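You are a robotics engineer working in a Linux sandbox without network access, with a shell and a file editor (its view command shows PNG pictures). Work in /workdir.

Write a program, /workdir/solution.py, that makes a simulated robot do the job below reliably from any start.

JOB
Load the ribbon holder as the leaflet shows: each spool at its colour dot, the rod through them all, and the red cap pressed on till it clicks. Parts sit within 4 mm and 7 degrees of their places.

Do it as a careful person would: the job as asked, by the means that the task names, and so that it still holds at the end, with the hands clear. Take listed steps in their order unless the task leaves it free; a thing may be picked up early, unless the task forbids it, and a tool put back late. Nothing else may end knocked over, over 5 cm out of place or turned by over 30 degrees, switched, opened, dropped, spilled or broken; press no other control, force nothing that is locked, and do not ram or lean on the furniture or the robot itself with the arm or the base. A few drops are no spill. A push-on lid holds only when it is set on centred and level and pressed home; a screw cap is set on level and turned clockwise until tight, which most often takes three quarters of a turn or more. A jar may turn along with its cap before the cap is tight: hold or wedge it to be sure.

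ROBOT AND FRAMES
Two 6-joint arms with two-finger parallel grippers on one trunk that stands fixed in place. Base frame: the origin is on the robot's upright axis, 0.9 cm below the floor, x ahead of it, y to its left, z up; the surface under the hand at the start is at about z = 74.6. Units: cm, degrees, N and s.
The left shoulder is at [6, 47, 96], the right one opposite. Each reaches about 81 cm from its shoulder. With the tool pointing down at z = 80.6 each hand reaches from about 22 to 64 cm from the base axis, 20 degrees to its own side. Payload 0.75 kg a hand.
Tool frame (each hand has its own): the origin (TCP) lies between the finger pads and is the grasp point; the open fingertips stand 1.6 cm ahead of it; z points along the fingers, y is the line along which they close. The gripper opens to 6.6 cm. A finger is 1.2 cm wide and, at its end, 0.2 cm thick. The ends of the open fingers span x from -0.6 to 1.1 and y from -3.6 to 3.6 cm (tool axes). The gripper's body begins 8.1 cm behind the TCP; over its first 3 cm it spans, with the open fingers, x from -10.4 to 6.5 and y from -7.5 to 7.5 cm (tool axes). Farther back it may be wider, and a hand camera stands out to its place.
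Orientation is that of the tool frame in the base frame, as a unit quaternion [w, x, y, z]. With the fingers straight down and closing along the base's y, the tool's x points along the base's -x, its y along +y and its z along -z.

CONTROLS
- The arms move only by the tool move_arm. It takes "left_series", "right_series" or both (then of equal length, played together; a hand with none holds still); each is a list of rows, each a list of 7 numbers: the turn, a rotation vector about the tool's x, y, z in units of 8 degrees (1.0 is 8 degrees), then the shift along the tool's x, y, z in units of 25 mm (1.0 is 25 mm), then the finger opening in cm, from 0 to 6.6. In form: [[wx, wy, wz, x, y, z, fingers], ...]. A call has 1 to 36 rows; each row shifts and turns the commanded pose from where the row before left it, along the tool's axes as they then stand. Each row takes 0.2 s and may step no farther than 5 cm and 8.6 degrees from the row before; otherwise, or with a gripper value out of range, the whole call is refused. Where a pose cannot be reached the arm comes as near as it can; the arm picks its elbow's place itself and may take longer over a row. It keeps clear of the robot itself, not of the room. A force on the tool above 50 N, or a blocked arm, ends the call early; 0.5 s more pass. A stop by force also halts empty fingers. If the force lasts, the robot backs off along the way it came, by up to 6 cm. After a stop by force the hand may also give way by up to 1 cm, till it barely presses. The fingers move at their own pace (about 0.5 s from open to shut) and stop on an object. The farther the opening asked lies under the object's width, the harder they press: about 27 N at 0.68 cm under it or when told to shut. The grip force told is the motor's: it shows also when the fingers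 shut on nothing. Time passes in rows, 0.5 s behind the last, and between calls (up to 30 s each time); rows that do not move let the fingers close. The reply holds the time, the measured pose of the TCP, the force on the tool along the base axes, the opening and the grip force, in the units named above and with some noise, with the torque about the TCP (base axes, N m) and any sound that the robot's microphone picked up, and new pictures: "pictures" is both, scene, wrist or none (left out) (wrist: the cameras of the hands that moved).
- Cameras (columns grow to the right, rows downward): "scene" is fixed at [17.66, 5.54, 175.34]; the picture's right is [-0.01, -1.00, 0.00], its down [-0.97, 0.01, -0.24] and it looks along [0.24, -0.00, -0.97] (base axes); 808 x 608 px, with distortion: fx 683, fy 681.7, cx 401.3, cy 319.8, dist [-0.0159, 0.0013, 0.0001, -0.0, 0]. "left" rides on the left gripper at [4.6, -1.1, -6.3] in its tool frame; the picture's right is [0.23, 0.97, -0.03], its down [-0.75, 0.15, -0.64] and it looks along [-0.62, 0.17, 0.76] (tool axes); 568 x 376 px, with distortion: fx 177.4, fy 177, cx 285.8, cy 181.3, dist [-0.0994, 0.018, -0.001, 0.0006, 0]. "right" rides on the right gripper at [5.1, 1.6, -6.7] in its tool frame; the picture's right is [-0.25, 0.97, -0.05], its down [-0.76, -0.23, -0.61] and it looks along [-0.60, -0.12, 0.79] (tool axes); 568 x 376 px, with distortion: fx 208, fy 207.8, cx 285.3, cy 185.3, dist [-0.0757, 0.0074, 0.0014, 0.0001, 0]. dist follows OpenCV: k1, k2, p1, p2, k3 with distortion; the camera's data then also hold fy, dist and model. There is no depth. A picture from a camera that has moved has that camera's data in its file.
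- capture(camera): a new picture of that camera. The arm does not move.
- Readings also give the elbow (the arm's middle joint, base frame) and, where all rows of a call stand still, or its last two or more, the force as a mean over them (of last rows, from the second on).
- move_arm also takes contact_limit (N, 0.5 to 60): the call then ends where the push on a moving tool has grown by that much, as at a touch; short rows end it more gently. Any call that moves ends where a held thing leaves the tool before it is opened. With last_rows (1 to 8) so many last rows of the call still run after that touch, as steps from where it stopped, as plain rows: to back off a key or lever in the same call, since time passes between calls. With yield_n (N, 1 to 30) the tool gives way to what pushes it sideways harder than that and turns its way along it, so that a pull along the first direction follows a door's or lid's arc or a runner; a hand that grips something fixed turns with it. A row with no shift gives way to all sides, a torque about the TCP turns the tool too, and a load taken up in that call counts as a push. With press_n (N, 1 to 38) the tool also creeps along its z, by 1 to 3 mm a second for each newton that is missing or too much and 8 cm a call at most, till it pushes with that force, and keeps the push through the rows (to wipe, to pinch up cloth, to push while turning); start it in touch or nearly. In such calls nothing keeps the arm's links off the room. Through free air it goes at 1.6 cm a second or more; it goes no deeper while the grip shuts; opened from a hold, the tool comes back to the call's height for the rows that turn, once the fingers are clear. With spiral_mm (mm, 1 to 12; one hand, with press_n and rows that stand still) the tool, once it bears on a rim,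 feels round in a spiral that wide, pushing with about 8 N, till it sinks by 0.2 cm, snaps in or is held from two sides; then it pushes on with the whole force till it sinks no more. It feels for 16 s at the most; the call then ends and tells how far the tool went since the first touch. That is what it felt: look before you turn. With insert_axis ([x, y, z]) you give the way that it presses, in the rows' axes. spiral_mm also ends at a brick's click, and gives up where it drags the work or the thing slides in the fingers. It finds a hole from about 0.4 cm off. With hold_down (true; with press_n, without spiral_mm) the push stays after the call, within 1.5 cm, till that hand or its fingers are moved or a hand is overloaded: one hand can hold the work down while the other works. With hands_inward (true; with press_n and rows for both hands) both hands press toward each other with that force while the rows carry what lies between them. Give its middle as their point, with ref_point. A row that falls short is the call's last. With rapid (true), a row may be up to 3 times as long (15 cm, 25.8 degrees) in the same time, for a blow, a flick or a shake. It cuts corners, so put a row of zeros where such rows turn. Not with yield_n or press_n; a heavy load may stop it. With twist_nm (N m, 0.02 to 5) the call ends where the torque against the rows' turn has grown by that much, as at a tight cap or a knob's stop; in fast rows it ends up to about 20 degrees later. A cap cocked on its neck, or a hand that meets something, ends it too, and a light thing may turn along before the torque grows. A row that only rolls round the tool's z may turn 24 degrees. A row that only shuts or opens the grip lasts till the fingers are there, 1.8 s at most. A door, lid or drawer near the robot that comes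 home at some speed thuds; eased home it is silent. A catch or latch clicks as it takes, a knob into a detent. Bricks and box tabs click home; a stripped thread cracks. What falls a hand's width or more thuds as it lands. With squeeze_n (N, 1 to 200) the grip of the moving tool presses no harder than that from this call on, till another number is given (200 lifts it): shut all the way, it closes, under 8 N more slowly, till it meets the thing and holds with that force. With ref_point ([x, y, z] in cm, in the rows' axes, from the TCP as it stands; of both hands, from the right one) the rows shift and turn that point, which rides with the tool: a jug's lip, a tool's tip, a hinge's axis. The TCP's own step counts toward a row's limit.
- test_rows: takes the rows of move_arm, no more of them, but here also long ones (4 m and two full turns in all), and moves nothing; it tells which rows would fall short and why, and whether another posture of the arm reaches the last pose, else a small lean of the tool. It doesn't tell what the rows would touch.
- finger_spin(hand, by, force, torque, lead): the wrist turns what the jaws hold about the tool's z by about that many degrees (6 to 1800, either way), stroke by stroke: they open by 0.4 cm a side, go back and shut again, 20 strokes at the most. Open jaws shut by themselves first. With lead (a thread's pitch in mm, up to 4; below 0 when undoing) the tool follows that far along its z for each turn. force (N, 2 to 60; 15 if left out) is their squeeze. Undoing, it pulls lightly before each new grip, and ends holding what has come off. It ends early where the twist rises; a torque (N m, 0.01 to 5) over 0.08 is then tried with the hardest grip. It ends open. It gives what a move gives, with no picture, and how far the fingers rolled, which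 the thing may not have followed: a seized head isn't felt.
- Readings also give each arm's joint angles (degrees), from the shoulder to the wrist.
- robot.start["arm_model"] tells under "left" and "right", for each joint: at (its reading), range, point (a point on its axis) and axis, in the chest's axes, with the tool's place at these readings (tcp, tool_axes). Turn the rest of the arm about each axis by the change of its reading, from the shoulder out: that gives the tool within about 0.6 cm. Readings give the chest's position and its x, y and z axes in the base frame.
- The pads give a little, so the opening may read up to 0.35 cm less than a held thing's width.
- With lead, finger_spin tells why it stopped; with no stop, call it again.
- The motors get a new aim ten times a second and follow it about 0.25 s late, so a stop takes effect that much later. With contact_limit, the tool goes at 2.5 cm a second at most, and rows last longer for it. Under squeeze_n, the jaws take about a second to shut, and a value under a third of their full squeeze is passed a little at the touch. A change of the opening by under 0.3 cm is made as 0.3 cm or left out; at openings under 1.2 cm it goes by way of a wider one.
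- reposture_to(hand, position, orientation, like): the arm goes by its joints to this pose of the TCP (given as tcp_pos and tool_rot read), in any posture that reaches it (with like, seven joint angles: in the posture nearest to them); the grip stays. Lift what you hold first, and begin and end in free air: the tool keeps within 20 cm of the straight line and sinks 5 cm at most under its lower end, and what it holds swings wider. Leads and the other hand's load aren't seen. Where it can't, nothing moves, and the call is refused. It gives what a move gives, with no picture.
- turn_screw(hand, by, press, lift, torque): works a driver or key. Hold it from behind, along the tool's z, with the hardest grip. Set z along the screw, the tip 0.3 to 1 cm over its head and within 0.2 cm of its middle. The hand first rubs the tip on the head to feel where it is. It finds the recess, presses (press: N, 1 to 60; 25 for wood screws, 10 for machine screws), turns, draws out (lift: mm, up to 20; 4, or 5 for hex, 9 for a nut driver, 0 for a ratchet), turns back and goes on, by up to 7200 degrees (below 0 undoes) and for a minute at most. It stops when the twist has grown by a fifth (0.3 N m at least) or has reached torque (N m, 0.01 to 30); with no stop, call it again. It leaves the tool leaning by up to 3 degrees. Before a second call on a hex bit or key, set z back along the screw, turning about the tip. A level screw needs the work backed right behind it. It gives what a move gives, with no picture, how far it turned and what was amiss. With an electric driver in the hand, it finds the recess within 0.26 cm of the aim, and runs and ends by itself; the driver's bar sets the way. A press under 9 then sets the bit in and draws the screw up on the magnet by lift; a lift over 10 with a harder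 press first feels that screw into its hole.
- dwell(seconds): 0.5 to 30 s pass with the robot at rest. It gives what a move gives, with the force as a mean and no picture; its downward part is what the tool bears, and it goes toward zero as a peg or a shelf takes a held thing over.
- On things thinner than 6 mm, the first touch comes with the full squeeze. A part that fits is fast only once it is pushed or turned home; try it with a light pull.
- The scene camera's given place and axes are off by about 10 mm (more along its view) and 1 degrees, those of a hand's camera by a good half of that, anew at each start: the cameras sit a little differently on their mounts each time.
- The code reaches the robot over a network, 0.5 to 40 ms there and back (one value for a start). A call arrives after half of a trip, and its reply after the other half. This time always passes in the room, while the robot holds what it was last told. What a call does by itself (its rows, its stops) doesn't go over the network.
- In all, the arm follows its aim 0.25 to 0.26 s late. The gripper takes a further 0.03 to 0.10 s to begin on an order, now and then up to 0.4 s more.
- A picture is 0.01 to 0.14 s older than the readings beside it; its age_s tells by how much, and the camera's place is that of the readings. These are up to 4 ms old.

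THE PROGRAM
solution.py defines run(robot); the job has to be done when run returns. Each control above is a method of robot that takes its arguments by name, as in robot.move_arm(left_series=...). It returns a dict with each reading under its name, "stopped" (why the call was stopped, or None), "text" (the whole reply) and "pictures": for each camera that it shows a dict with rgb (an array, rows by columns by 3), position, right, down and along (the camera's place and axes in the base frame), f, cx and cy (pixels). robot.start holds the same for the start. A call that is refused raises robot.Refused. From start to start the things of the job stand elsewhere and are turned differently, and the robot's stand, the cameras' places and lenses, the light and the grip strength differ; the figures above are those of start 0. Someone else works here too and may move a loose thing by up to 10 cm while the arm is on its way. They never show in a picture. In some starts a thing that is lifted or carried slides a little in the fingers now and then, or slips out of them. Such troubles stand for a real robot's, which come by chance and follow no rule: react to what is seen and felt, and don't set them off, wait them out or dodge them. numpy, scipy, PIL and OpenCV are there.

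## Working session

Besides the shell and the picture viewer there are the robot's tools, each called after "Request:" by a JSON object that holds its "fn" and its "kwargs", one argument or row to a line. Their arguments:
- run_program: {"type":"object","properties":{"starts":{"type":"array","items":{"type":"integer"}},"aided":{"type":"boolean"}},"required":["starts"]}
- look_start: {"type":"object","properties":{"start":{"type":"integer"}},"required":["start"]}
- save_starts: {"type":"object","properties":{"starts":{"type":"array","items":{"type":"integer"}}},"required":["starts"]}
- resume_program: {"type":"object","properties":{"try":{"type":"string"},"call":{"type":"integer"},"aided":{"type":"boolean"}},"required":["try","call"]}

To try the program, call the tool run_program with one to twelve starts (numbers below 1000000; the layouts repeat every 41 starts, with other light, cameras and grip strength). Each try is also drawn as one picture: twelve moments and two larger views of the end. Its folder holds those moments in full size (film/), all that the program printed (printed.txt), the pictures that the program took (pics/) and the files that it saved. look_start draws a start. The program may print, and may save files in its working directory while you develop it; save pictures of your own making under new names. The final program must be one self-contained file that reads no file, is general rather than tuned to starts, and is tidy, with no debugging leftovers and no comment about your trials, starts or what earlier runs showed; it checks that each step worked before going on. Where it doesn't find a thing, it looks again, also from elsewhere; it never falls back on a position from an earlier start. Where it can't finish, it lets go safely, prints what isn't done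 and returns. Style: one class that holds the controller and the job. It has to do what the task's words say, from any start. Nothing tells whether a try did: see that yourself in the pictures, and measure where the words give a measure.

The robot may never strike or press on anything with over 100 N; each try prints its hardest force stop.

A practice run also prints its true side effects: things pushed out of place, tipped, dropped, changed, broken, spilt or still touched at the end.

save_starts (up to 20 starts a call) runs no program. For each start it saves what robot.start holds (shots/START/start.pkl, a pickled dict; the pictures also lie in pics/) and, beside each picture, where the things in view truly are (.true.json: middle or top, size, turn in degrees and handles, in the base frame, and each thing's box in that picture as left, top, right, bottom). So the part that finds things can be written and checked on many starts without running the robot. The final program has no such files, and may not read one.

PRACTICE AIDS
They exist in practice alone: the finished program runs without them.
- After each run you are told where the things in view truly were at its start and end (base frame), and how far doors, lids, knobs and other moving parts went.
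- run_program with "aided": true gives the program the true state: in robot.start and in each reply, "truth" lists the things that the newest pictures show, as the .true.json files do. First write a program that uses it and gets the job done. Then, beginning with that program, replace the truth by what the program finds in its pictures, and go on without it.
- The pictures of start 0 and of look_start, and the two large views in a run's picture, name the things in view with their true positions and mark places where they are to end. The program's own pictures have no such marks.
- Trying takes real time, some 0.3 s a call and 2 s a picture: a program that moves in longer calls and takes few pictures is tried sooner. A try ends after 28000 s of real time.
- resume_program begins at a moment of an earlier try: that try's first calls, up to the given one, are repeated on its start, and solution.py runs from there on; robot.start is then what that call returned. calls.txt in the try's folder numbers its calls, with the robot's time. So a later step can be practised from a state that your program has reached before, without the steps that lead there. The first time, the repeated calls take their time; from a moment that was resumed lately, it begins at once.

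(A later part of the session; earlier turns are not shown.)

```bash
cd /workdir && cat dev/p9_job.py
```

```text
    # ------------------------------------------------------------ the holder

    def on_holder(self, x, z=HOLE_Z):
        return self.poses[HOLDER] @ shift(np.array([x, 0, z]) * self.scale)

    def seat(self, name):
        """Where a part belongs."""
        if name in COLOURS:
            return self.on_holder((self.order.index(name) - 2) * PITCH, SEAT_Z)
        return self.on_holder({ROD: -KNOB_HALF, CAP: ROD_HOME - CAP_DEPTH + CAP_HALF}[name] - WALL_OUT)

    def on_axis(self, name):
        """The pose in line with the holder's holes that is nearest to a part's."""
        return self.seat(name) @ shift(step_between(self.seat(name), self.poses[name])[3] * X)

    def threaded(self, name):
        """Tells whether this is the rod with its tip in the holder, or the cap on the rod."""
        if name not in THREADED:
            return False
        step = step_between(self.seat(name), self.whereabouts()[name])
        return abs(step[3]) < abs(THREADED[name]) * self.scale[0] and length(step[4:]) < 1.2

    def at_seat(self, hand, along, across=0, up=0):
        """The hand's pose that has its load this far from its seat."""
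        return self.seat(self.arms[hand].load) @ shift((along, across, up)) @ inverse(self.arms[hand].grip)

    def work_rating(self, holder):
        """How well the hands can work along the holder's axis at this pose: 0 is barely, and over 1 each reaches every slot."""
        stations = [('left', -27, KNOB_GRIP), ('left', -18, KNOB_GRIP), ('left', -7, KNOB_GRIP), ('right', 7, CAP_GRIP),
                    ('right', 13, CAP_GRIP), *((hand, slot * PITCH * SIDE[hand], SPOOL_GRIPS[hand]) for slot in (0, 2) for hand in SIDE)]
        poses = [(hand, holder @ shift((x, 0, HOLE_Z)) @ way.pose) for hand, x, way in stations]
        ratings = [min(leeway(hand, pose) / 12, self.clearance(hand, pose, TRUNK + self.leaflet) / 3, 1) for hand, pose in poses]
        return min(ratings[:-2]) + min(ratings[-2:]) / 2

    def set_holder(self):
        """Moves the holder toward where both hands can work on it, with the knob's end to the left.  Tells whether it had to."""
        now, grips = self.work_rating(self.poses[HOLDER]), MOVING_GRIPS[HOLDER]
        if now > 1.15:
            return False
        goal = max(self.places(HOLDER, [-90]), key=lambda pose: self.work_rating(pose) - 0.3 * len(self.in_way(HOLDER, pose)))
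        if now > self.work_rating(goal) - 0.3:
            return False
        for name in self.in_way(HOLDER, goal):
            self.find(name)
            self.relocate(name, self.places(name, [-90]), lambda pose: length(self.middle(name, pose) - goal[:3, 3]) - 13)
        last = self.holds(HOLDER, goal, SIDE, grips)
        if best_rating(self.holds(HOLDER, self.poses[HOLDER], SIDE, grips), last) > 0.5:
            self.relocate(HOLDER, [goal], lambda pose: np.inf)
        else:
            self.relocate(HOLDER, self.places(HOLDER, range(-180, 180, 30))[:1500],
                          lambda pose: max(best_rating(self.holds(HOLDER, pose, SIDE, grips), last), -angle(pose[:3, 0], -Y) / 200))
        return True

    # ------------------------------------------------------------ the spools

    def seat_rolls(self, colour):
        """The hands that reach a spool's seat, each with the least turn round the holder's axis that it needs."""
        return {hand: roll for hand, roll in product(SIDE, (16, 8, 0))
                if leeway(hand, self.seat(colour) @ turn(roll * X) @ SPOOL_GRIPS[hand].pose) > 2}

    def gauge(self, hand):
        """Measures how a spool lies in a hand.  The middle of the rim under the camera is left out: it looks like the ring."""
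        arm, view = self.arms[hand], self.look(hand)
        spool, guess = self.shapes[arm.load], self.pose(hand) @ arm.grip
        unclear = (spool.edges[:, 0] * SIDE[hand] < 0) & (abs(spool.edges[:, 1]) < 1.8) & (spool.edges[:, -1] == OUTLINE)
        form = SimpleNamespace(edges=spool.edges[~unclear], solids=spool.solids)
        shifts = grid((0.9, 0, 0.9), 0.06) @ self.pose(hand)[:3, :3].T
        starts = [search(view, form, guess @ turn(tilt * Y), shifts, gap=1.5)[0] for tilt in (0, -5, 5, -10, 10, -16, 16)]
        fits = [fit([view], form, start, np.array([0.01, 3, 2, 0.5, 0.1, 0.5]), reaches=(4, 3, 2)) for start in starts]
        found = max(fits, key=lambda found: found.count - 4 * np.sqrt(abs(step_between(guess, found.pose)[1])))
        if found.share < 0.5:
            raise RuntimeError(f'the {title(arm.load)} lies askew in the hand')
        arm.grip = inverse(self.pose(hand)) @ found.pose

    def lower_spool(self, hand, start, end):
        """Lowers a spool between two offsets from its seat.  Tells whether it got down.

        If it lands on an edge, it is slid to and fro along the holder until it drops.
        """
        self.confirm(hand, HOLDER, 0.6)
        top, bottom = self.at_seat(hand, *start), self.at_seat(hand, *end)
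        self.settle(hand, top, unit((top - bottom)[:3, 3]), [0.07, 0.25, 0.3])
        along, way = end[0], 0
        for _ in range(40):
            self.slide(hand, self.at_seat(hand, along, *end[1:]), 0.3, onward=True)
            if self.pose(hand)[2, 3] - bottom[2, 3] < 0.6:
                return True
            if abs(along) > 2:
                way = -np.sign(along)
            elif not way or abs(self.ahead(hand)) > 0.45:
                way = -np.sign(self.ahead(hand))
            along += 0.2 * way
        return False

    def try_slot(self, hand):
        """Brings the held spool down into its slot; an end spool is drawn against its wall.  Tells whether it is in."""
        slot = self.order.index(self.arms[hand].load)
        inward = {0: 1, 4: -1}.get(slot, 0)
        off_wall = inward * (0.15 if self.order[slot + inward] in self.fitted else 0.5)
        self.travel(hand, self.at_seat(hand, off_wall, 0, 6.5))
        down = (self.lower_spool(hand, (off_wall, 0, 5.8), (off_wall, 0, 3.7))
                and self.lower_spool(hand, (0.8 * off_wall, 0, 1.7 + abs(inward)), (-0.6 * inward, 0, 0.1)))
        self.relax(hand)
        return down

    def seat_spool(self, colour):
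        rolls = self.seat_rolls(colour)
        self.find(colour)
        hand = self.fetch(colour, rolls, list(SPOOL_GRIPS.values()))
        arm = self.arms[hand]
        arm.grip = aimed(arm.grip[:3, 3], arm.grip[:3, 0] * np.sign(arm.grip[2, 0]) * SIDE[hand], X - Z) @ turn(-rolls[hand] * X)
        for _ in range(2):
            self.travel(hand, self.at_seat(hand, 0, -9, 7))
            self.gauge(hand)
            if self.try_slot(hand):
                self.fitted.add(colour)
                self.release(hand)
                return
        raise RuntimeError(f'the {title(colour)} does not go into its slot')

    # ------------------------------------------------------------ the rod and the cap

    def ahead(self, hand):
        """How far along the holder's axis a hand's load is from its seat."""
        return step_between(self.seat(self.arms[hand].load), self.pose(hand) @ self.arms[hand].grip)[3]

    def sight(self, hand, other):
        """Measures with the other hand's camera, from the side and from above, how a hand's load lies to the holder."""
        arm, side, views, holders = self.arms[hand], SIDE[hand], [], []
        for heading, lean in ((45, 30), (-90, -45)):
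            view = self.look_at(other, self.on_holder(-side * (WALL_OUT + 1))[:3, 3], 19, side * heading, lean)
            if not view or not self.measure(view, HOLDER, self.poses[HOLDER]):
                raise RuntimeError('the holder is not where it was')
            views.append(view)
            holders.append(self.poses[HOLDER])
        views[0].pose = holders[1] @ inverse(holders[0]) @ views[0].pose
        found = fit(views, self.shapes[arm.load], self.pose(hand) @ arm.grip, np.array([0.01, 5, 2, 0.4, 0.3, 0.3]),
                    self.screens(arm.load), (16, 12, 8, 5, 3, 2))
        if found.share < 0.5:
            raise RuntimeError(f'the {arm.load} is not seen in the hand')
        arm.grip = inverse(self.pose(hand)) @ aimed(found.pose[:3, 3], found.pose[:3, 0])

    def line_up(self, hand, other):
        """Brings a hand's load in line with the holes, just short of the place along them where it first touches."""
        side, contact = SIDE[hand], THREADED[self.arms[hand].load] * self.scale[0]
        self.slide(hand, shift(3 * Z) @ self.arms[hand].aim)
        self.travel(hand, self.at_seat(hand, contact - 4.5 * side))
        self.settle(hand, self.at_seat(hand, contact - 3 * side), -side * self.poses[HOLDER][:3, 0], 0.12)
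        self.sight(hand, other)
        self.settle(hand, self.at_seat(hand, contact - 0.8 * side), -side * self.poses[HOLDER][:3, 0], [0.2, 0.07, 0.07], 5)

    def back_holder(self):
        """Sets the right hand's fingers behind the holder, to both sides of where the rod comes out."""
        backstop = self.on_holder(WALL_OUT + 0.1, 2.7) @ tool(0 * X, 0, -35) @ shift((-0.9, 0, -FINGERTIP))
        self.arms['right'].opening = 3
        self.travel('right', shift(2 * self.poses[HOLDER][:3, 0]) @ backstop)
        self.slide('right', backstop, 0.4)

    def push_rod(self, slant):
        """Pushes the rod, turned by a slant about its middle, as far as it goes.  Tells whether it is home."""
        middle = self.middle(ROD, np.eye(4))

        def hold(along):
            return self.seat(ROD) @ shift(along * X + middle) @ turn(slant) @ shift(-middle) @ inverse(self.arms['left'].grip)

        for along in np.arange(self.ahead('left') - 1, 2, 1):
            self.slide('left', hold(along), 0.35)
            if along - self.ahead('left') > 1.2:
                break
            self.learn_lag('left', hold(self.ahead('left')), 0.7)
        self.relax('left')
        self.confirm('right', HOLDER, 1.2)
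        return self.ahead('left') > -0.8

    def insert_rod(self):
        self.find(ROD)
        self.fetch(ROD, ['left'], [KNOB_GRIP])
        if not self.threaded(ROD):
            self.line_up('left', 'right')
        self.back_holder()
        if not any(self.push_rod(slant) for slant in (0.4 * Y, 2.2 * Y, -1.8 * Y, 2 * Z, -2 * Z, 4 * Y)):
            self.slide('left', self.at_seat('left', -ROD_HOME - 3), 0.5)
            self.fitted.clear()
            raise RuntimeError('the rod does not go through the spools')
        self.fitted.add(ROD)
        self.release('left')
        self.release('right')

    def press_cap(self):
        """Pushes the cap on, harder step by step, while the left hand keeps the knob in place.  Tells whether it has clicked."""
        self.clicked, knob = False, self.pose('left')
        for along in np.arange(self.ahead('right'), -8, -0.3):
            self.follow({'left': [knob], 'right': line(self.arms['right'].aim, self.at_seat('right', along), 0.16, 2)}, onward=True)
            print('PRESS', round(along, 1), np.array([self.ahead('left'), self.ahead('right')]), *[step_between(self.seat(a.load), self.pose(h) @ a.grip)[[1, 2, 4, 5]] for h, a in self.arms.items()], self.reply['left_wrist_force'], self.reply['right_wrist_force'])
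            entered = self.ahead('right') < CAP_DEPTH / 2
            if self.clicked or self.ahead('right') - along > (5 if entered else 2.5):
                break
            self.learn_lag('left', knob, most=12)
            self.learn_lag('right', self.at_seat('right', self.ahead('right')), most=12)
        self.relax(*SIDE)
        return self.clicked

    def fit_cap(self):
        self.find(CAP)
        if self.threaded(CAP):
            self.pick('right', CAP, CAP_GRIP, self.on_axis(CAP) @ CAP_GRIP.pose)
        else:
            if distance(placed(RESTS, self.board), self.middle(CAP)) < 3.5 and abs(self.poses[CAP][2, 0]) < 0.5:
                self.lay_ready(CAP, ['right'], [CAP_GRIP], END_GRIPS)
            self.fetch(CAP, ['right'], [CAP_GRIP])
            self.line_up('right', 'left')
        sighted = self.poses[HOLDER]
        self.pick('left', ROD, KNOB_GRIP, self.on_axis(ROD) @ KNOB_GRIP.pose)
        self.poses[HOLDER] = sighted
        if not self.press_cap():
            self.slide('right', self.at_seat('right', CAP_DEPTH + 2))
            raise RuntimeError('the cap does not click')
        self.fitted.add(CAP)
        self.release('right')
        self.release('left')

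    # ------------------------------------------------------------ the whole job

    def in_place(self, view, name):
        seat = self.seat(name)
        if name in COLOURS:
            score = search(view, self.shapes[name], seat, grid((0.2, 0.3, 0), 0.1), self.screens(name))[1]
            seen_elsewhere = name in self.poses and name not in self.fitted
            return score * checks_shown(view, seat) > (0.05 if seen_elsewhere else 0.02)
        return name in self.fitted and self.measure(view, name, seat) and abs(step_between(seat, self.poses[name])[3]) < 0.9

    def missing(self):
        """Looks at the holder.  Gives the parts that are not in their places, in the order in which they go in."""
        view = self.find(HOLDER)
        names = [*(self.order[slot] for slot in (0, 4, 2, 1, 3)), ROD, CAP]
        self.poses.update({name: self.seat(name) for name in self.fitted})
        if not self.in_place(view, CAP):
            self.fitted.discard(CAP)
            if not self.in_place(view, ROD):
                self.fitted = {colour for colour in COLOURS if self.in_place(view, colour)}
        return [name for name in names if name not in self.fitted]

    def let_go(self):
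        """Opens the hands, after putting back what they still hold if the holder doesn't bear it."""
        for hand, arm in self.arms.items():
            if arm.opening < OPEN and (arm.load is None or self.threaded(arm.load) or self.width(hand) < arm.opening + 0.4):
                self.release(hand)
        for hand, arm in self.arms.items():
            if arm.load is not None:
                self.put_down(hand, arm.source)

    def work(self):
        """Does the job from wherever it stands, looking after each step what is left to do."""
        self.let_go()
        if not self.order:
            self.survey()
        for _ in range(12):
            missing = self.missing()
            if not missing:
                return
            if missing[0] == CAP:
                self.fit_cap()
            elif missing[0] == ROD:
                self.insert_rod()
            elif self.fitted or not self.set_holder():
                self.seat_spool(missing[0])
        raise RuntimeError('the parts do not stay in their places')

    def attempt(self, action):
        """Tells whether an action went without trouble."""
        try:
            action()
        except (RuntimeError, self.robot.Refused) as trouble:
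            print(f'Trouble: {trouble}.')
            return False
        return True

    def run(self):
        for _ in range(ATTEMPTS):
            if self.attempt(self.work):
                break
        self.attempt(self.let_go)
        self.attempt(lambda: self.park(*SIDE))
        undone = [title(name) for name in (*COLOURS, ROD, CAP) if name not in self.fitted]
        print('Not fitted: ' + ', '.join(undone) + '.' if undone else 'The holder is loaded.')


def run(robot):
    RibbonJob(robot).run()
```

```bash
cd /workdir && cat dev/p5_ctrl.py
```

```text
# ---------------------------------------------------------------- grips

def grip(place, heading, lean, width, between):
    """A way to hold a part: the tool's pose on it, with that place at `between` in the tool's frame."""
    return SimpleNamespace(pose=tool(place, heading, lean) @ shift(-np.array(between)), width=width)


def best_rating(*holds):
    """The best rating that one hand and grip has in all of these tables of holds."""
    return max((min(table[key][0] for table in holds) for key in set.intersection(*map(set, holds))), default=-1)


BETWEEN_PADS = np.array([0, 1, 0, 1, 0, 1])  # the turn and the shifts that shut fingers leave free
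SPOOL_GRIPS = {hand: grip(-0.55 * side * X, 90 + 90 * side, -45, 2 * SPOOL_RADIUS, (0.3, 0, 0.6)) for hand, side in SIDE.items()}
KNOB_GRIP = grip(0 * X, 180, -35, 2 * KNOB_RADIUS, (0.4, 0, 1))
CAP_GRIP = grip(0 * X, 0, -35, 2 * CAP_RADIUS, (0.4, 0, 1))
END_GRIPS = [grip(0 * X, heading, 0, 2 * CAP_HALF, (0.35, 0, 0.75)) for heading in (90, -90)]  # between the posts of its rest
# Grips for laying a part elsewhere, and how it lies on the board with its middle at the origin.
MOVING_GRIPS = {
    HOLDER: [grip((way * PITCH / 2 * np.sign(lean - 1), 0, 1.6), 90 - 90 * way, lean, 2 * DIVIDER_SIDE, (0.4, 0, 1.35))
             for way in (1, -1) for lean in (-35, -20, 0, 15)],
    ROD: [grip(4.6 * X, heading, lean, 2 * ROD_RADIUS, (0.4, 0, 1)) for heading in (0, 180) for lean in (-30, 0, 25)],
    CAP: END_GRIPS + [grip(0 * X, heading, -45, 2 * CAP_RADIUS, (0.4, 0, 1)) for heading in (0, 180)],
    **dict.fromkeys(COLOURS, [grip(0.4 * way * X, 90 - 90 * way, lean, 2 * SPOOL_RADIUS, (0.3, 0, 0.6))
                              for way in (1, -1) for lean in (-45, -85, -120)])}
LYING = {HOLDER: np.eye(4), ROD: shift((KNOB_HALF - ROD_LENGTH / 2, 0, KNOB_RADIUS)) @ turn(2.4 * Y), CAP: shift((CAP_RADIUS + 0.1) * Z),
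         **{colour: aimed(SPOOL_HALF * Z, Z, X) for colour in COLOURS}}

# ---------------------------------------------------------------- the job

# How far each joint's command leads its reading after a move down and after a move up its range.
JOINT_LAG = np.array([[-0.3, -1.2, -0.25, -0.6, -0.9, -0.5], [0.3, 0.15, 0.7, 0.6, 0.0, 0.5]])
ATTEMPTS = 8
TRUNK = box((-30, -62, 70), (17, 62, 83.5)).solids


class RibbonJob:
    def __init__(self, robot):
        self.robot = robot
        self.reply = robot.start
        self.casts = {camera: board_hue(picture['rgb']) for camera, picture in robot.start['pictures'].items()}
        self.arms = {hand: SimpleNamespace(command=self.reading(hand), aim=self.reading(hand), opening=OPEN, offset=np.zeros(6),
                                           lag=JOINT_LAG.copy(), way=np.full(6, 0.5), mount=None, load=None, grip=None, source=None)
                     for hand in SIDE}
        self.scale = np.ones(3)
        self.board = None
        self.leaflet = []
        self.order = ()
        self.shapes = {}
        self.poses = {}
        self.fitted = set()
        self.snags = []
        self.clicked = False

    # ------------------------------------------------------------ motion

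    def reading(self, hand):
        pose = shift(self.reply[hand + '_tcp_pos'])
        pose[:3, :3] = Rotation.from_quat(np.roll(self.reply[hand + '_tool_rot'], -1)).as_matrix()
        return pose

    def corrected(self, hand, reading):
        return pose_of_joints(hand, joints_of_pose(hand, reading) + self.arms[hand].offset)

    def pose(self, hand):
        return self.corrected(hand, self.reading(hand))

    def width(self, hand):
        return self.reply[hand + '_gripper_width']

    def rows(self, hand, poses, onward):
        """Rows that take a hand through these poses.  Each joint is led by its lag in the way that it moves or, onward, last moved."""
        arm, rows = self.arms[hand], []
        for pose in poses:
            joints = joints_of_pose(hand, pose)
            if not onward:
                arm.way = np.clip(arm.way + (joints - joints_of_pose(hand, arm.aim)) / 0.05, 0, 1)
            command = pose_of_joints(hand, joints - arm.offset + arm.lag[0] + arm.way * (arm.lag[1] - arm.lag[0]))
            for between in line(arm.command, command, 4.5, 8.4):
                rows.append([*map(float, step_between(arm.command, between) / np.repeat([8, 2.5], 3)), float(arm.opening)])
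                arm.command = between
            arm.aim = pose
        return rows

    def follow(self, paths, onward=False):
        """Moves the hands along their paths, together."""
        series = {hand + '_series': self.rows(hand, poses, onward) for hand, poses in paths.items()}
        count = max(map(len, series.values()))
        for rows in series.values():
            rows += [[0.0] * 6 + rows[-1][6:]] * (count - len(rows))
        for first in range(0, count, 36):
            self.reply = self.robot.move_arm(**{name: rows[first:first + 36] for name, rows in series.items()})
            self.clicked |= any(sound in str(self.reply.get('heard')) for sound in ('snap', 'click'))
            if self.reply['stopped']:
                for hand in paths:
                    arm = self.arms[hand]
                    arm.command, arm.aim, arm.lag = self.reading(hand), self.pose(hand), JOINT_LAG.copy()
                raise RuntimeError(f'a move was stopped ({self.reply["stopped"]})')

    def slide(self, hand, goal, pace=1.0, onward=False):
        self.follow({hand: line(self.arms[hand].aim, goal, pace, 5 * pace)}, onward)

    def learn_lag(self, hand, goal, share=1.0, most=2):
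        """Adds to the joints' lags by how much they have missed a goal."""
        miss = joints_of_pose(hand, goal) - joints_of_pose(hand, self.pose(hand))
        self.arms[hand].lag = np.clip(self.arms[hand].lag + share * miss, JOINT_LAG - most, JOINT_LAG + most)

    def relax(self, *hands):
        """Ends the push of these hands where they stand."""
        for hand in hands:
            self.arms[hand].lag, self.arms[hand].way = JOINT_LAG.copy(), np.full(6, 0.5)
        self.follow({hand: [self.pose(hand)] for hand in hands}, onward=True)

    def check_free(self, hand, slack):
        if length((self.pose(hand) - self.arms[hand].aim)[:3, 3]) > slack:
            self.relax(hand)
            raise RuntimeError(f'something is in the way of the {hand} hand')

    def settle(self, hand, goal, back, tolerance=0.08, tries=3):
        """Brings a hand to a goal in free air, by runs from `back` that take up the friction of every joint.

        The tolerance is one figure, or one for each of the holder's axes.
        """
        joints = joints_of_pose(hand, goal)
        run = joints - joints_of_pose(hand, shift(back) @ goal)
        run += np.where(run < 0, -1, 1) * np.maximum([0.1, 0.1, 0.1, 0.3, 0.3, 0.5] - abs(run), 0)
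        for count in range(tries):
            self.follow({hand: [pose_of_joints(hand, joints - part * run) for part in (1, 1, 0.6, 0.3, 0.1, 0)]})
            self.check_free(hand, 1.5)
            self.learn_lag(hand, goal, 0.5 if count else 0.8)
            miss = (self.pose(hand) - goal)[:3, 3] @ self.poses[HOLDER][:3, :3]
            if length(miss / tolerance) < 1 and length(step_between(goal, self.pose(hand))[:3]) < 0.8:
                break

    def open_to(self, hand, opening, pace=0.5):
        arm = self.arms[hand]
        openings = np.linspace(arm.opening, opening, int(np.clip(abs(opening - arm.opening) / pace, 1, 30)) + 1)
        self.reply = self.robot.move_arm(**{hand + '_series': [[0.0] * 6 + [float(w)] for w in [*openings[1:], opening]]})
        arm.opening = opening

    def hand_balls(self, hand, opening):
        """Balls (place in the tool's frame, radius) that stand for a hand, its camera and its load."""
        arm, half = self.arms[hand], opening / 2
        half_hand = np.array([[0.1, half + 0.15, 1.4, 0.2], [0.75, half + 0.15, 1.4, 0.2], [0.3, half + 0.4, 0, 0.6],
                              [0.2, half + 0.9, -1.8, 1.1], [0, half + 1.7, -4.5, 2], [2.3, 6.5, -9.2, 1.3], [-2.3, 6.5, -9.2, 1.3],
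                              [0, 2.5, -11, 3.6], [-8.9, 1, -11.3, 2.1], [0, 0, -15, 4], [0, 0, -20, 4]])
        balls = [half_hand, half_hand * [1, -1, 1, 1], [*carry(arm.mount, -Z), 1.3]]
        if arm.load is not None:
            edges = self.shapes[arm.load].edges[::12]
            balls.append(np.c_[carry(arm.grip, edges[:, :3]), edges[:, 9]])
        return np.vstack(balls)

    def clearance(self, hand, pose, solids, opening=OPEN):
        balls = self.hand_balls(hand, opening)
        return (distance(solids, carry(pose, balls[:, :3])) - balls[:, 3]).min()

    def solids(self, *without):
        """The trunk, the leaflet and the parts that were seen, but for those named and those in the hands."""
        without += tuple(arm.load for arm in self.arms.values())
        parts = [placed(self.shapes[name], pose) for name, pose in self.poses.items() if name not in without]
        return sum(parts, TRUNK + self.leaflet)

    def lifted(self, hand, pose):
        """The pose moved up until the hand clears all parts, and toward the robot until it clears the leaflet."""
        if self.board is None:
            return pose
        balls, level = self.hand_balls(hand, OPEN), self.board[2, 3] + (5.8 if self.arms[hand].load == HOLDER else 8.5)
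        pose = shift(max(0, level - (carry(pose, balls[:, :3])[:, 2] - balls[:, 3]).min()) * Z) @ pose
        pose = shift(-1.2 * max(0, 2 - self.clearance(hand, pose, self.leaflet)) * self.board[:3, 1]) @ pose
        while self.clearance(hand, pose, TRUNK) < 2:
            pose = shift(Z) @ pose
        return pose

    def route(self, hand, goal):
        start = self.arms[hand].aim
        first, last = (joints_of_pose(hand, self.lifted(hand, pose)) for pose in (start, goal))
        count = int(length((last - first) / [3.5, 3.5, 4.5, 9, 7, 9])) + 1
        across = [self.lifted(hand, pose_of_joints(hand, joints)) for joints in np.linspace(first, last, count + 1)]
        return line(start, across[0], 2.5, 8) + across[1:] + line(across[-1], goal, 2, 8)

    def travel(self, hand, goal):
        self.park(*(other for other in SIDE if other != hand))
        self.follow({hand: self.route(hand, goal)})
        self.learn_lag(hand, goal)

    def park(self, *hands):
        """Takes those of these hands that are empty out of the way."""
        goals = {hand: tool((32, 42 * SIDE[hand], 103), 45 * SIDE[hand], 0) for hand in hands if self.arms[hand].load is None}
        paths = {hand: self.route(hand, goal) for hand, goal in goals.items() if length(step_between(goal, self.arms[hand].aim)) > 1}
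        if paths:
            self.follow(paths)
```

```bash
cd /workdir && sed -n 395,520p runs/011_start2/calls.txt | cut -c1-150; cat tmp/stub.py
```

```text
395 871.4 s move_arm
396 876.5 s move_arm
397 878.9 s move_arm
398 879.6 s move_arm
399 882.0 s move_arm
400 882.7 s move_arm
401 888.0 s move_arm
402 888.1 s capture
403 893.5 s move_arm
404 894.2 s move_arm
405 896.1 s move_arm
406 896.9 s move_arm
407 902.0 s move_arm
408 907.5 s move_arm
409 908.3 s move_arm
410 913.8 s move_arm
411 918.7 s move_arm
412 919.5 s move_arm
413 920.5 s move_arm
414 922.2 s move_arm
415 924.0 s move_arm
416 925.7 s move_arm
417 926.5 s move_arm
418 928.0 s move_arm
419 929.3 s move_arm
420 931.5 s move_arm
421 936.4 s move_arm
422 937.1 s move_arm
423 938.2 s move_arm
424 939.9 s move_arm
425 941.7 s move_arm
426 942.4 s move_arm
427 943.9 s move_arm
428 945.2 s move_arm
429 947.4 s move_arm
430 948.1 s move_arm
431 949.1 s move_arm
432 950.0 s move_arm
433 951.0 s move_arm
434 951.9 s move_arm
435 952.9 s move_arm
436 953.8 s move_arm
437 954.8 s move_arm
438 955.7 s move_arm
439 956.7 s move_arm
440 957.6 s move_arm
441 958.6 s move_arm
442 959.5 s move_arm
443 960.6 s move_arm
444 961.5 s move_arm
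445 962.5 s move_arm
446 963.4 s move_arm
447 964.4 s move_arm
448 965.3 s move_arm
449 966.2 s move_arm
450 967.6 s move_arm
451 970.5 s move_arm
452 972.1 s move_arm
453 973.2 s move_arm
454 978.6 s move_arm
455 980.4 s move_arm
456 982.1 s move_arm
457 982.9 s move_arm
458 985.8 s move_arm
459 987.4 s move_arm
460 989.7 s move_arm
461 990.5 s move_arm
462 992.8 s move_arm
463 993.5 s move_arm
464 998.8 s move_arm
465 998.9 s capture
466 1004.1 s move_arm
467 1004.8 s move_arm
468 1006.5 s move_arm
469 1007.3 s move_arm
470 1012.4 s move_arm
471 1017.9 s move_arm
472 1018.7 s move_arm
473 1024.1 s move_arm
474 1029.1 s move_arm
475 1029.8 s move_arm
476 1030.9 s move_arm
477 1032.7 s move_arm
478 1034.4 s move_arm
479 1036.1 s move_arm
480 1036.9 s move_arm
481 1038.4 s move_arm
482 1039.7 s move_arm
483 1041.7 s move_arm
484 1046.8 s move_arm
485 1047.6 s move_arm
486 1048.6 s move_arm
487 1050.4 s move_arm
488 1052.1 s move_arm
489 1052.9 s move_arm
490 1054.3 s move_arm
491 1055.7 s move_arm
492 1057.8 s move_arm
493 1058.6 s move_arm
494 1059.5 s move_arm
495 1060.5 s move_arm
496 1061.4 s move_arm
497 1062.4 s move_arm
498 1063.3 s move_arm
499 1064.2 s move_arm
500 1065.2 s move_arm
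501 1066.2 s move_arm
502 1067.1 s move_arm
503 1068.1 s move_arm
504 1069.0 s move_arm
505 1070.0 s move_arm
506 1070.9 s move_arm
507 1071.9 s move_arm
508 1072.8 s move_arm
509 1073.8 s move_arm
510 1074.7 s move_arm
511 1075.6 s move_arm
512 1076.6 s move_arm
513 1078.1 s move_arm
514 1081.1 s move_arm
515 1082.7 s move_arm
516 1083.9 s move_arm
517 1089.2 s move_arm
518 1091.2 s move_arm
519 1092.9 s move_arm
520 1093.8 s move_arm
import sys; sys.path.insert(0,'/workdir/dev')
import wrap
def run(robot):
    wrap.go(robot)
```

View /workdir/runs/011_start2/film.png

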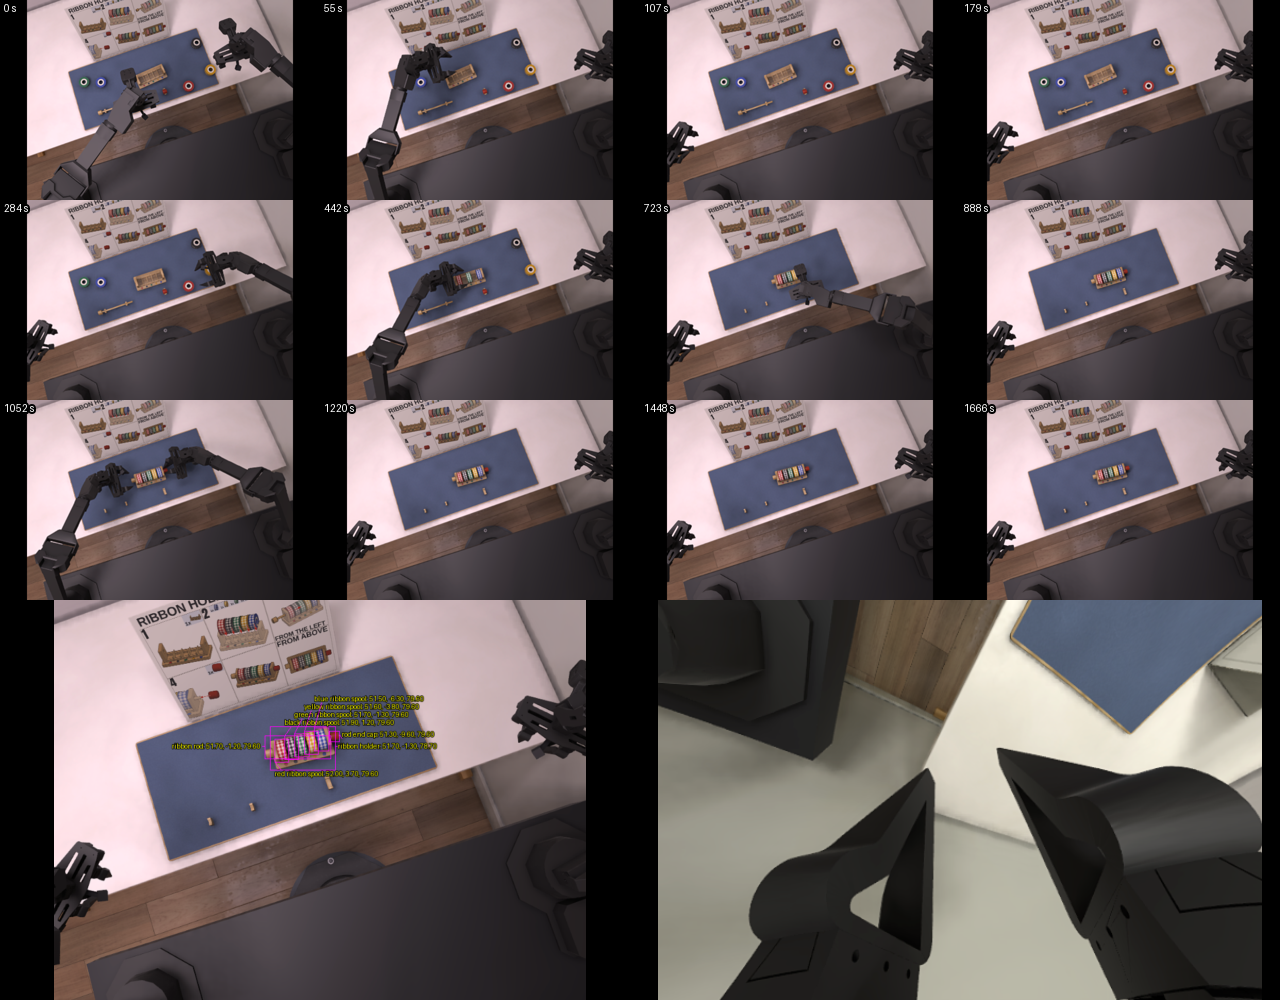

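```bash
cd /workdir && cp solution.py tmp/solution_011.py && cp tmp/stub.py solution.py && cat dev/wrap.py
```

```text
"""Development wrapper: logs calls, truth and fits."""
from dbg import *
import time,traceback,inspect
def tpose(t,sc):
    c=np.array(t['centre'],float);n=t['name']
    if 'holder' in n: return c-[0,0,2.983*sc[1]]
    return c
def tname(n): return {'holder':'ribbon holder','rod':'ribbon rod','cap':'rod end cap'}.get(n) or COLOURS[n]+' ribbon spool'
class Spy:
    def __init__(s,r): s.r=r;s.start=r.start;s.Refused=r.Refused;s.n=0;s.log=[('start',{},r.start)];s.truth={t['name']:t for t in r.start.get('truth',[])}
    def note(s,d):
        for t in d.get('truth') or []:
            o=s.truth.get(t['name']);s.truth[t['name']]=t
            if o and (length(np.subtract(o['centre'],t['centre']))>.35 or abs(o['tilt']-t['tilt'])>3): print(f'      ~[{s.n}]',t['name'],o['centre'],'->',t['centre'],'yaw',t['yaw'],'tilt',t['tilt'])
    def __getattr__(s,name):
        def f(**k):
            d=getattr(s.r,name)(**k);s.n+=1;s.log.append((name,k,d));s.note(d)
            ex={x:d[x] for x in d if x not in s.start and 'mean' not in x and 'allow' not in x and x not in('taken','stops so far')}
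            if ex or d['stopped']: print(f'  [{s.n}] !!',d['stopped'],ex)
            return d
        return f
def brief(x):
    if isinstance(x,np.ndarray): return str(x[:3,3]) if x.shape==(4,4) else str(x) if x.size<8 else '..'
    if isinstance(x,list) and all(isinstance(y,(int,str)) for y in x): return str(x)
    if isinstance(x,(SimpleNamespace,list,dict)) or callable(x): return '.'
    if isinstance(x,tuple): return '('+','.join(map(brief,x))+')'
    if isinstance(x,float): return f'{x:.2f}'
    return str(x)
QUIET={'reading','corrected','pose','width','rows','follow','learn_lag','hand_balls','clearance','solids','lifted','route','viewpoint','middle','on_holder','work_rating','seat','spool_grip','set_scale','spot','see','park','look','holds','in_way','places','screens','dots_shown','rod_at','rod_depth','seat_rolls','overview','confirm','rough_holder','at_seat','ahead','attempt','step','let_go','picture','whereabouts','threaded','on_axis','check_free','in_place'}
SAVE={'insert_rod','fit_cap','press_cap','set_holder','seat_spool'}
def go(robot,main=None,quiet=(),state=None):
    out=sys.stdout;sys.stdout=open('log.txt','w',buffering=1)
    spy=Spy(robot);spy.start.setdefault('pictures',{});J=RibbonJob(spy);os.makedirs('dbg',exist_ok=True);cnt=[0];fit0=job.fit;t0=time.time();depth=[0]
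    keys=[k for k in J.__dict__ if k not in('robot','reply')]
    if state: J.__dict__.update(pickle.load(open(state,'rb')));J.set_scale(J.scale)
    def fit(views,form,guess,spread,solids=(),*a,**k):
        r=fit0(views,form,guess,spread,solids,*a,**k);cnt[0]+=1
        name=next((n for n,f in J.shapes.items() if f is form),'x');txt=f'{cnt[0]} c{spy.n} {title(name)} {r.count} {r.share:.2f}'
        t=spy.truth.get(tname(name)) if name!='x' else None;e=''
        if t: e=f"err {J.middle(name,r.pose)-tpose(t,J.scale)} true yaw {t['yaw']} tilt {t['tilt']}"
        ax=r.pose[:3,0]
        print('  '*depth[0]+'fit',txt,'at',r.pose[:3,3],f'ax {bearing(ax):.1f}/{90-angle(ax,Z):.1f}','d',step_between(guess,r.pose),e)
        cv2.imwrite(f'dbg/{cnt[0]:03d}.jpg',np.hstack([draw(v,[(form,r.pose)],solids,size=(568//len(views),376),text=txt) for v in views]))
        return r
    job.fit=fit
    def wrap(n,f):
        def g(*a,**k):
            if n in SAVE: pickle.dump({k:J.__dict__[k] for k in keys},open(f'state_{spy.n}.pkl','wb'))
            leaf=n in('slide','settle','travel','open_to')
            head='  '*depth[0]+f'[{spy.n}] {n}('+','.join(map(brief,a))+')'
            if not leaf and n!='measure': print(head)
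            depth[0]+=1
            try: r=f(*a,**k)
            except RuntimeError as e:
                if not hasattr(e,'told'): e.told=1;print('RAISED',e,'in',n)
                raise
            finally: depth[0]-=1
            if n=='open_to': print(head,'->',J.width(a[0]))
            elif leaf: p=J.pose(a[0]);print(head,f'..{spy.n} miss',p[:3,3]-a[1][:3,3],step_between(a[1],p)[:3],'F',J.reply[a[0]+'_wrist_force'])
            elif n=='adjust': print('  '*depth[0]+'  ',r,J.arms['left'].offset,J.arms['right'].offset,J.poses['holder'][:3,3])
            elif r is not None and n not in('measure','look_at','rough_holder'): print('  '*depth[0]+f'{n} ->',brief(r))
            if n=='survey':
                b=spy.truth.get('blue project board');print('scale',np.round(J.scale,4).tolist(),'order',[COLOURS[c] for c in J.order],'board',J.board[:3,3],bearing(J.board[:3,0]),b and (b['size'][0]/70/1.0175,b['size'][1]/32/.992,b['centre'],b['yaw'],b['foot_top_z']))
            return r
        return g
    for n,f in inspect.getmembers(J,inspect.ismethod):
        if n not in QUIET and n not in quiet and not n.startswith('_'): setattr(J,n,wrap(n,f))
    try: (main or (lambda J:J.run()))(J)
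    except Exception: traceback.print_exc(file=sys.stdout)
    print('calls',spy.n,'real',round(time.time()-t0),'cpu',round(time.process_time()),'sim',J.reply['time_s'])
    sys.stdout=out
    for l in open('log.txt'):
        if l.startswith(('Trouble','Not fitted','The holder','calls','Traceback')) or 'Error' in l: print(l.rstrip()[:130])
    if type(robot).__name__!='Replay': pickle.dump(spy.log,open('log.pkl','wb'))
```

Request:
{"fn": "run_program", "kwargs": {
  "starts": [2,9,10,17,4,6],
  "aided": true
}}

```text
start 2: the program ran to its end; ended at 1538 s after 770 calls; force stops 0; side effects: none; picture: runs/012_start2/film.png
truly, at the start (base frame, cm): ribbon holder middle [50.6, -0.9, 78.7], turned -84.0 degrees; red ribbon spool middle [39.9, -17.0, 76.7], turned 23.0 degrees; black ribbon spool middle [60.0, -28.3, 76.7], turned -119.0 degrees; green ribbon spool middle [58.1, 32.0, 76.7], turned 148.0 degrees; yellow ribbon spool middle [44.4, -30.2, 76.7], turned -174.0 degrees; blue ribbon spool middle [55.3, 23.9, 76.7], turned 104.0 degrees; ribbon rod middle [40.9, 20.3, 77.8], turned 1.0 degrees; rod end cap middle [41.0, -5.1, 77.3], turned 1.0 degrees; blue project board middle [51.6, 3.4, 76.4], turned -89.0 degrees
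truly, at the end (base frame, cm): ribbon holder middle [54.4, -1.3, 78.7], turned -83.0 degrees; red ribbon spool middle [53.7, 3.7, 79.6], turned 7.0 degrees; black ribbon spool middle [54.1, 1.3, 79.6], turned -173.0 degrees; green ribbon spool middle [54.4, -1.2, 79.6], turned -173.0 degrees; yellow ribbon spool middle [54.7, -3.7, 79.6], turned 7.0 degrees; blue ribbon spool middle [55.0, -6.1, 79.6], turned -173.0 degrees; ribbon rod middle [54.3, -0.9, 79.6], turned 7.0 degrees; rod end cap middle [55.4, -9.3, 79.6], turned 7.0 degrees
Trouble: the red spool is not where it was.
Trouble: the cap does not click.
Trouble: the cap does not click.
Trouble: the cap does not click.
Trouble: the cap does not click.
Trouble: the cap does not click.
Trouble: the cap does not click.
Trouble: the cap is not seen clearly.
Not fitted: cap.
calls 770 real 1586 cpu 50 sim 1537.9

start 9: the program ran to its end; ended at 247 s after 97 calls; force stops 0; side effects: none; picture: runs/012_start9/film.png
truly, at the start (base frame, cm): ribbon holder middle [51.8, -8.6, 73.2], turned -84.0 degrees; red ribbon spool middle [54.5, -23.3, 71.4], turned 133.0 degrees; black ribbon spool middle [39.5, -15.6, 71.4], turned -141.0 degrees; yellow ribbon spool middle [61.8, 30.5, 71.4], turned -74.0 degrees; green ribbon spool middle [66.5, -16.6, 71.4], turned 34.0 degrees; blue ribbon spool middle [68.9, 19.6, 71.4], turned -115.0 degrees; ribbon rod middle [43.9, 15.5, 72.3], turned 0.0 degrees; rod end cap middle [43.3, -10.6, 71.9], turned 0.0 degrees; blue project board middle [53.7, -2.1, 71.0], turned -90.0 degrees
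truly, at the end (base frame, cm): ribbon holder middle [58.3, -7.1, 73.2], turned -84.0 degrees; red ribbon spool middle [54.5, -23.3, 71.4], turned 133.0 degrees; black ribbon spool middle [39.5, -15.6, 71.4], turned -141.0 degrees; yellow ribbon spool middle [61.8, 30.5, 71.4], turned -74.0 degrees; green ribbon spool middle [66.5, -16.6, 71.4], turned 34.0 degrees; blue ribbon spool middle [68.9, 19.6, 71.4], turned -115.0 degrees; ribbon rod middle [43.9, 15.5, 72.3], turned 0.0 degrees
Trouble: the views of the holder disagree.
Trouble: the holder is out of reach.
Trouble: the holder is out of reach.
Trouble: the holder is out of reach.
Trouble: the holder is out of reach.
Trouble: the holder is out of reach.
Trouble: the holder is out of reach.
Trouble: the holder is out of reach.
Not fitted: red spool, green spool, blue spool, yellow spool, black spool, rod, cap.
calls 97 real 189 cpu 35 sim 246.6

start 10: the program ran to its end; ended at 867 s after 412 calls; force stops 0; side effects: none; picture: runs/012_start10/film.png
truly, at the start (base frame, cm): ribbon holder middle [42.2, -24.3, 75.8], turned -89.0 degrees; red ribbon spool middle [44.8, -36.6, 73.9], turned 61.0 degrees; black ribbon spool middle [51.6, 6.4, 73.9], turned 125.0 degrees; green ribbon spool middle [31.3, -57.4, 73.4], turned -178.0 degrees; yellow ribbon spool middle [45.8, -2.0, 73.9], turned -60.0 degrees; blue ribbon spool middle [27.9, -46.4, 73.9], turned 139.0 degrees; ribbon rod middle [33.6, -1.0, 74.9], turned 173.0 degrees; rod end cap middle [29.9, -26.3, 74.4], turned -7.0 degrees; blue project board middle [41.3, -19.3, 73.6], turned -97.0 degrees; leaflet middle [68.3, -22.6, 85.6], turned -97.0 degrees
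truly, at the end (base frame, cm): ribbon holder middle [43.0, -2.1, 75.8], turned -91.0 degrees; red ribbon spool middle [43.1, 2.9, 76.7], turned -1.0 degrees; black ribbon spool middle [43.1, 0.3, 76.7], turned -1.0 degrees; green ribbon spool middle [43.0, -2.2, 76.7], turned -1.0 degrees; yellow ribbon spool middle [43.0, -4.7, 76.7], turned 179.0 degrees; blue ribbon spool middle [43.0, -7.1, 76.7], turned 179.0 degrees; ribbon rod middle [43.0, -1.8, 76.7], turned -1.0 degrees; rod end cap middle [42.9, -10.4, 76.7], turned -1.0 degrees; blue project board middle [41.3, -19.3, 73.6], turned -97.0 degrees
The holder is loaded.
calls 412 real 754 cpu 38 sim 867.0

start 17: the program ran to its end; ended at 952 s after 409 calls; force stops 0; side effects: none; picture: runs/012_start17/film.png
truly, at the start (base frame, cm): ribbon holder middle [44.8, -3.1, 75.1], turned -41.0 degrees; red ribbon spool middle [65.0, -16.5, 73.1], turned 28.0 degrees; green ribbon spool middle [53.1, -23.0, 73.1], turned -133.0 degrees; blue ribbon spool middle [31.8, 29.0, 73.1], turned -68.0 degrees; yellow ribbon spool middle [47.2, 36.6, 72.6], turned -36.0 degrees; black ribbon spool middle [63.8, -29.8, 73.1], turned -142.0 degrees; ribbon rod middle [29.3, 2.5, 74.2], turned 43.0 degrees; rod end cap middle [45.6, -15.7, 73.7], turned 43.0 degrees; blue project board middle [48.0, -2.6, 72.9], turned -47.0 degrees; leaflet middle [67.7, 18.2, 84.8], turned -45.0 degrees
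truly, at the end (base frame, cm): ribbon holder middle [37.3, 11.4, 75.1], turned -89.0 degrees; red ribbon spool middle [37.3, 16.1, 76.1], turned 1.0 degrees; green ribbon spool middle [37.3, 13.7, 76.1], turned -179.0 degrees; blue ribbon spool middle [37.3, 11.3, 76.1], turned -179.0 degrees; yellow ribbon spool middle [37.3, 8.9, 76.1], turned -179.0 degrees; black ribbon spool middle [37.4, 6.6, 76.1], turned 1.0 degrees; ribbon rod middle [37.3, 11.6, 76.1], turned 1.0 degrees; rod end cap middle [37.4, 3.4, 76.1], turned 1.0 degrees
Trouble: the yellow spool is not where it was.
Trouble: the rod cannot be gripped.
The holder is loaded.
calls 409 real 758 cpu 36 sim 952.3

start 4: the program ran to its end; ended at 880 s after 397 calls; force stops 0; side effects: none; picture: runs/012_start4/film.png
truly, at the start (base frame, cm): ribbon holder middle [38.0, -10.1, 75.0], turned -53.0 degrees; blue ribbon spool middle [41.5, 7.2, 73.0], turned 169.0 degrees; green ribbon spool middle [45.3, 25.0, 73.0], turned 113.0 degrees; black ribbon spool middle [45.1, -24.2, 73.0], turned -27.0 degrees; yellow ribbon spool middle [31.1, -26.6, 73.0], turned 55.0 degrees; ribbon rod middle [24.8, 14.1, 74.1], turned -178.0 degrees; rod end cap middle [25.1, -11.3, 73.6], turned 2.0 degrees; blue project board middle [35.7, -2.6, 72.7], turned -88.0 degrees; leaflet middle [63.0, -3.2, 84.6], turned -86.0 degrees
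truly, at the end (base frame, cm): ribbon holder middle [38.1, -5.6, 75.0], turned -92.0 degrees; red ribbon spool middle [38.3, -0.8, 76.0], turned -2.0 degrees; blue ribbon spool middle [38.2, -3.2, 76.0], turned -2.0 degrees; green ribbon spool middle [38.1, -5.7, 76.0], turned 178.0 degrees; black ribbon spool middle [38.0, -8.2, 76.0], turned 178.0 degrees; yellow ribbon spool middle [38.0, -10.6, 76.0], turned -2.0 degrees; ribbon rod middle [38.1, -5.3, 76.0], turned -2.0 degrees; rod end cap middle [37.9, -13.8, 76.0], turned -2.0 degrees
Trouble: the fingers did not get the rod.
The holder is loaded.
calls 397 real 744 cpu 34 sim 879.5

start 6: the program ran to its end; ended at 764 s after 347 calls; force stops 0; side effects: none; picture: runs/012_start6/film.png
truly, at the start (base frame, cm): ribbon holder middle [50.6, -2.3, 84.4], turned -173.0 degrees; red ribbon spool middle [59.1, -30.1, 82.5], turned 134.0 degrees; blue ribbon spool middle [54.1, 29.4, 82.5], turned 139.0 degrees; green ribbon spool middle [46.1, -41.3, 82.5], turned -152.0 degrees; black ribbon spool middle [40.8, -21.5, 82.5], turned 5.0 degrees; yellow ribbon spool middle [51.1, 17.6, 82.5], turned 118.0 degrees; ribbon rod middle [36.9, 11.0, 83.5], turned 5.0 degrees; rod end cap middle [38.4, -14.9, 83.0], turned 5.0 degrees; blue project board middle [48.5, -5.6, 82.2], turned -85.0 degrees; leaflet middle [74.1, -3.5, 94.1], turned -85.0 degrees
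truly, at the end (base frame, cm): ribbon holder middle [49.0, -0.7, 84.4], turned -88.0 degrees; red ribbon spool middle [48.9, 4.3, 85.4], turned 2.0 degrees; blue ribbon spool middle [48.9, 1.8, 85.4], turned -178.0 degrees; green ribbon spool middle [49.0, -0.7, 85.4], turned 2.0 degrees; black ribbon spool middle [49.1, -3.3, 85.4], turned -178.0 degrees; yellow ribbon spool middle [49.2, -5.8, 85.4], turned 2.0 degrees; ribbon rod middle [49.0, -0.6, 85.4], turned 2.0 degrees; rod end cap middle [49.3, -9.2, 85.4], turned 2.0 degrees
The holder is loaded.
calls 347 real 647 cpu 32 sim 763.5
```

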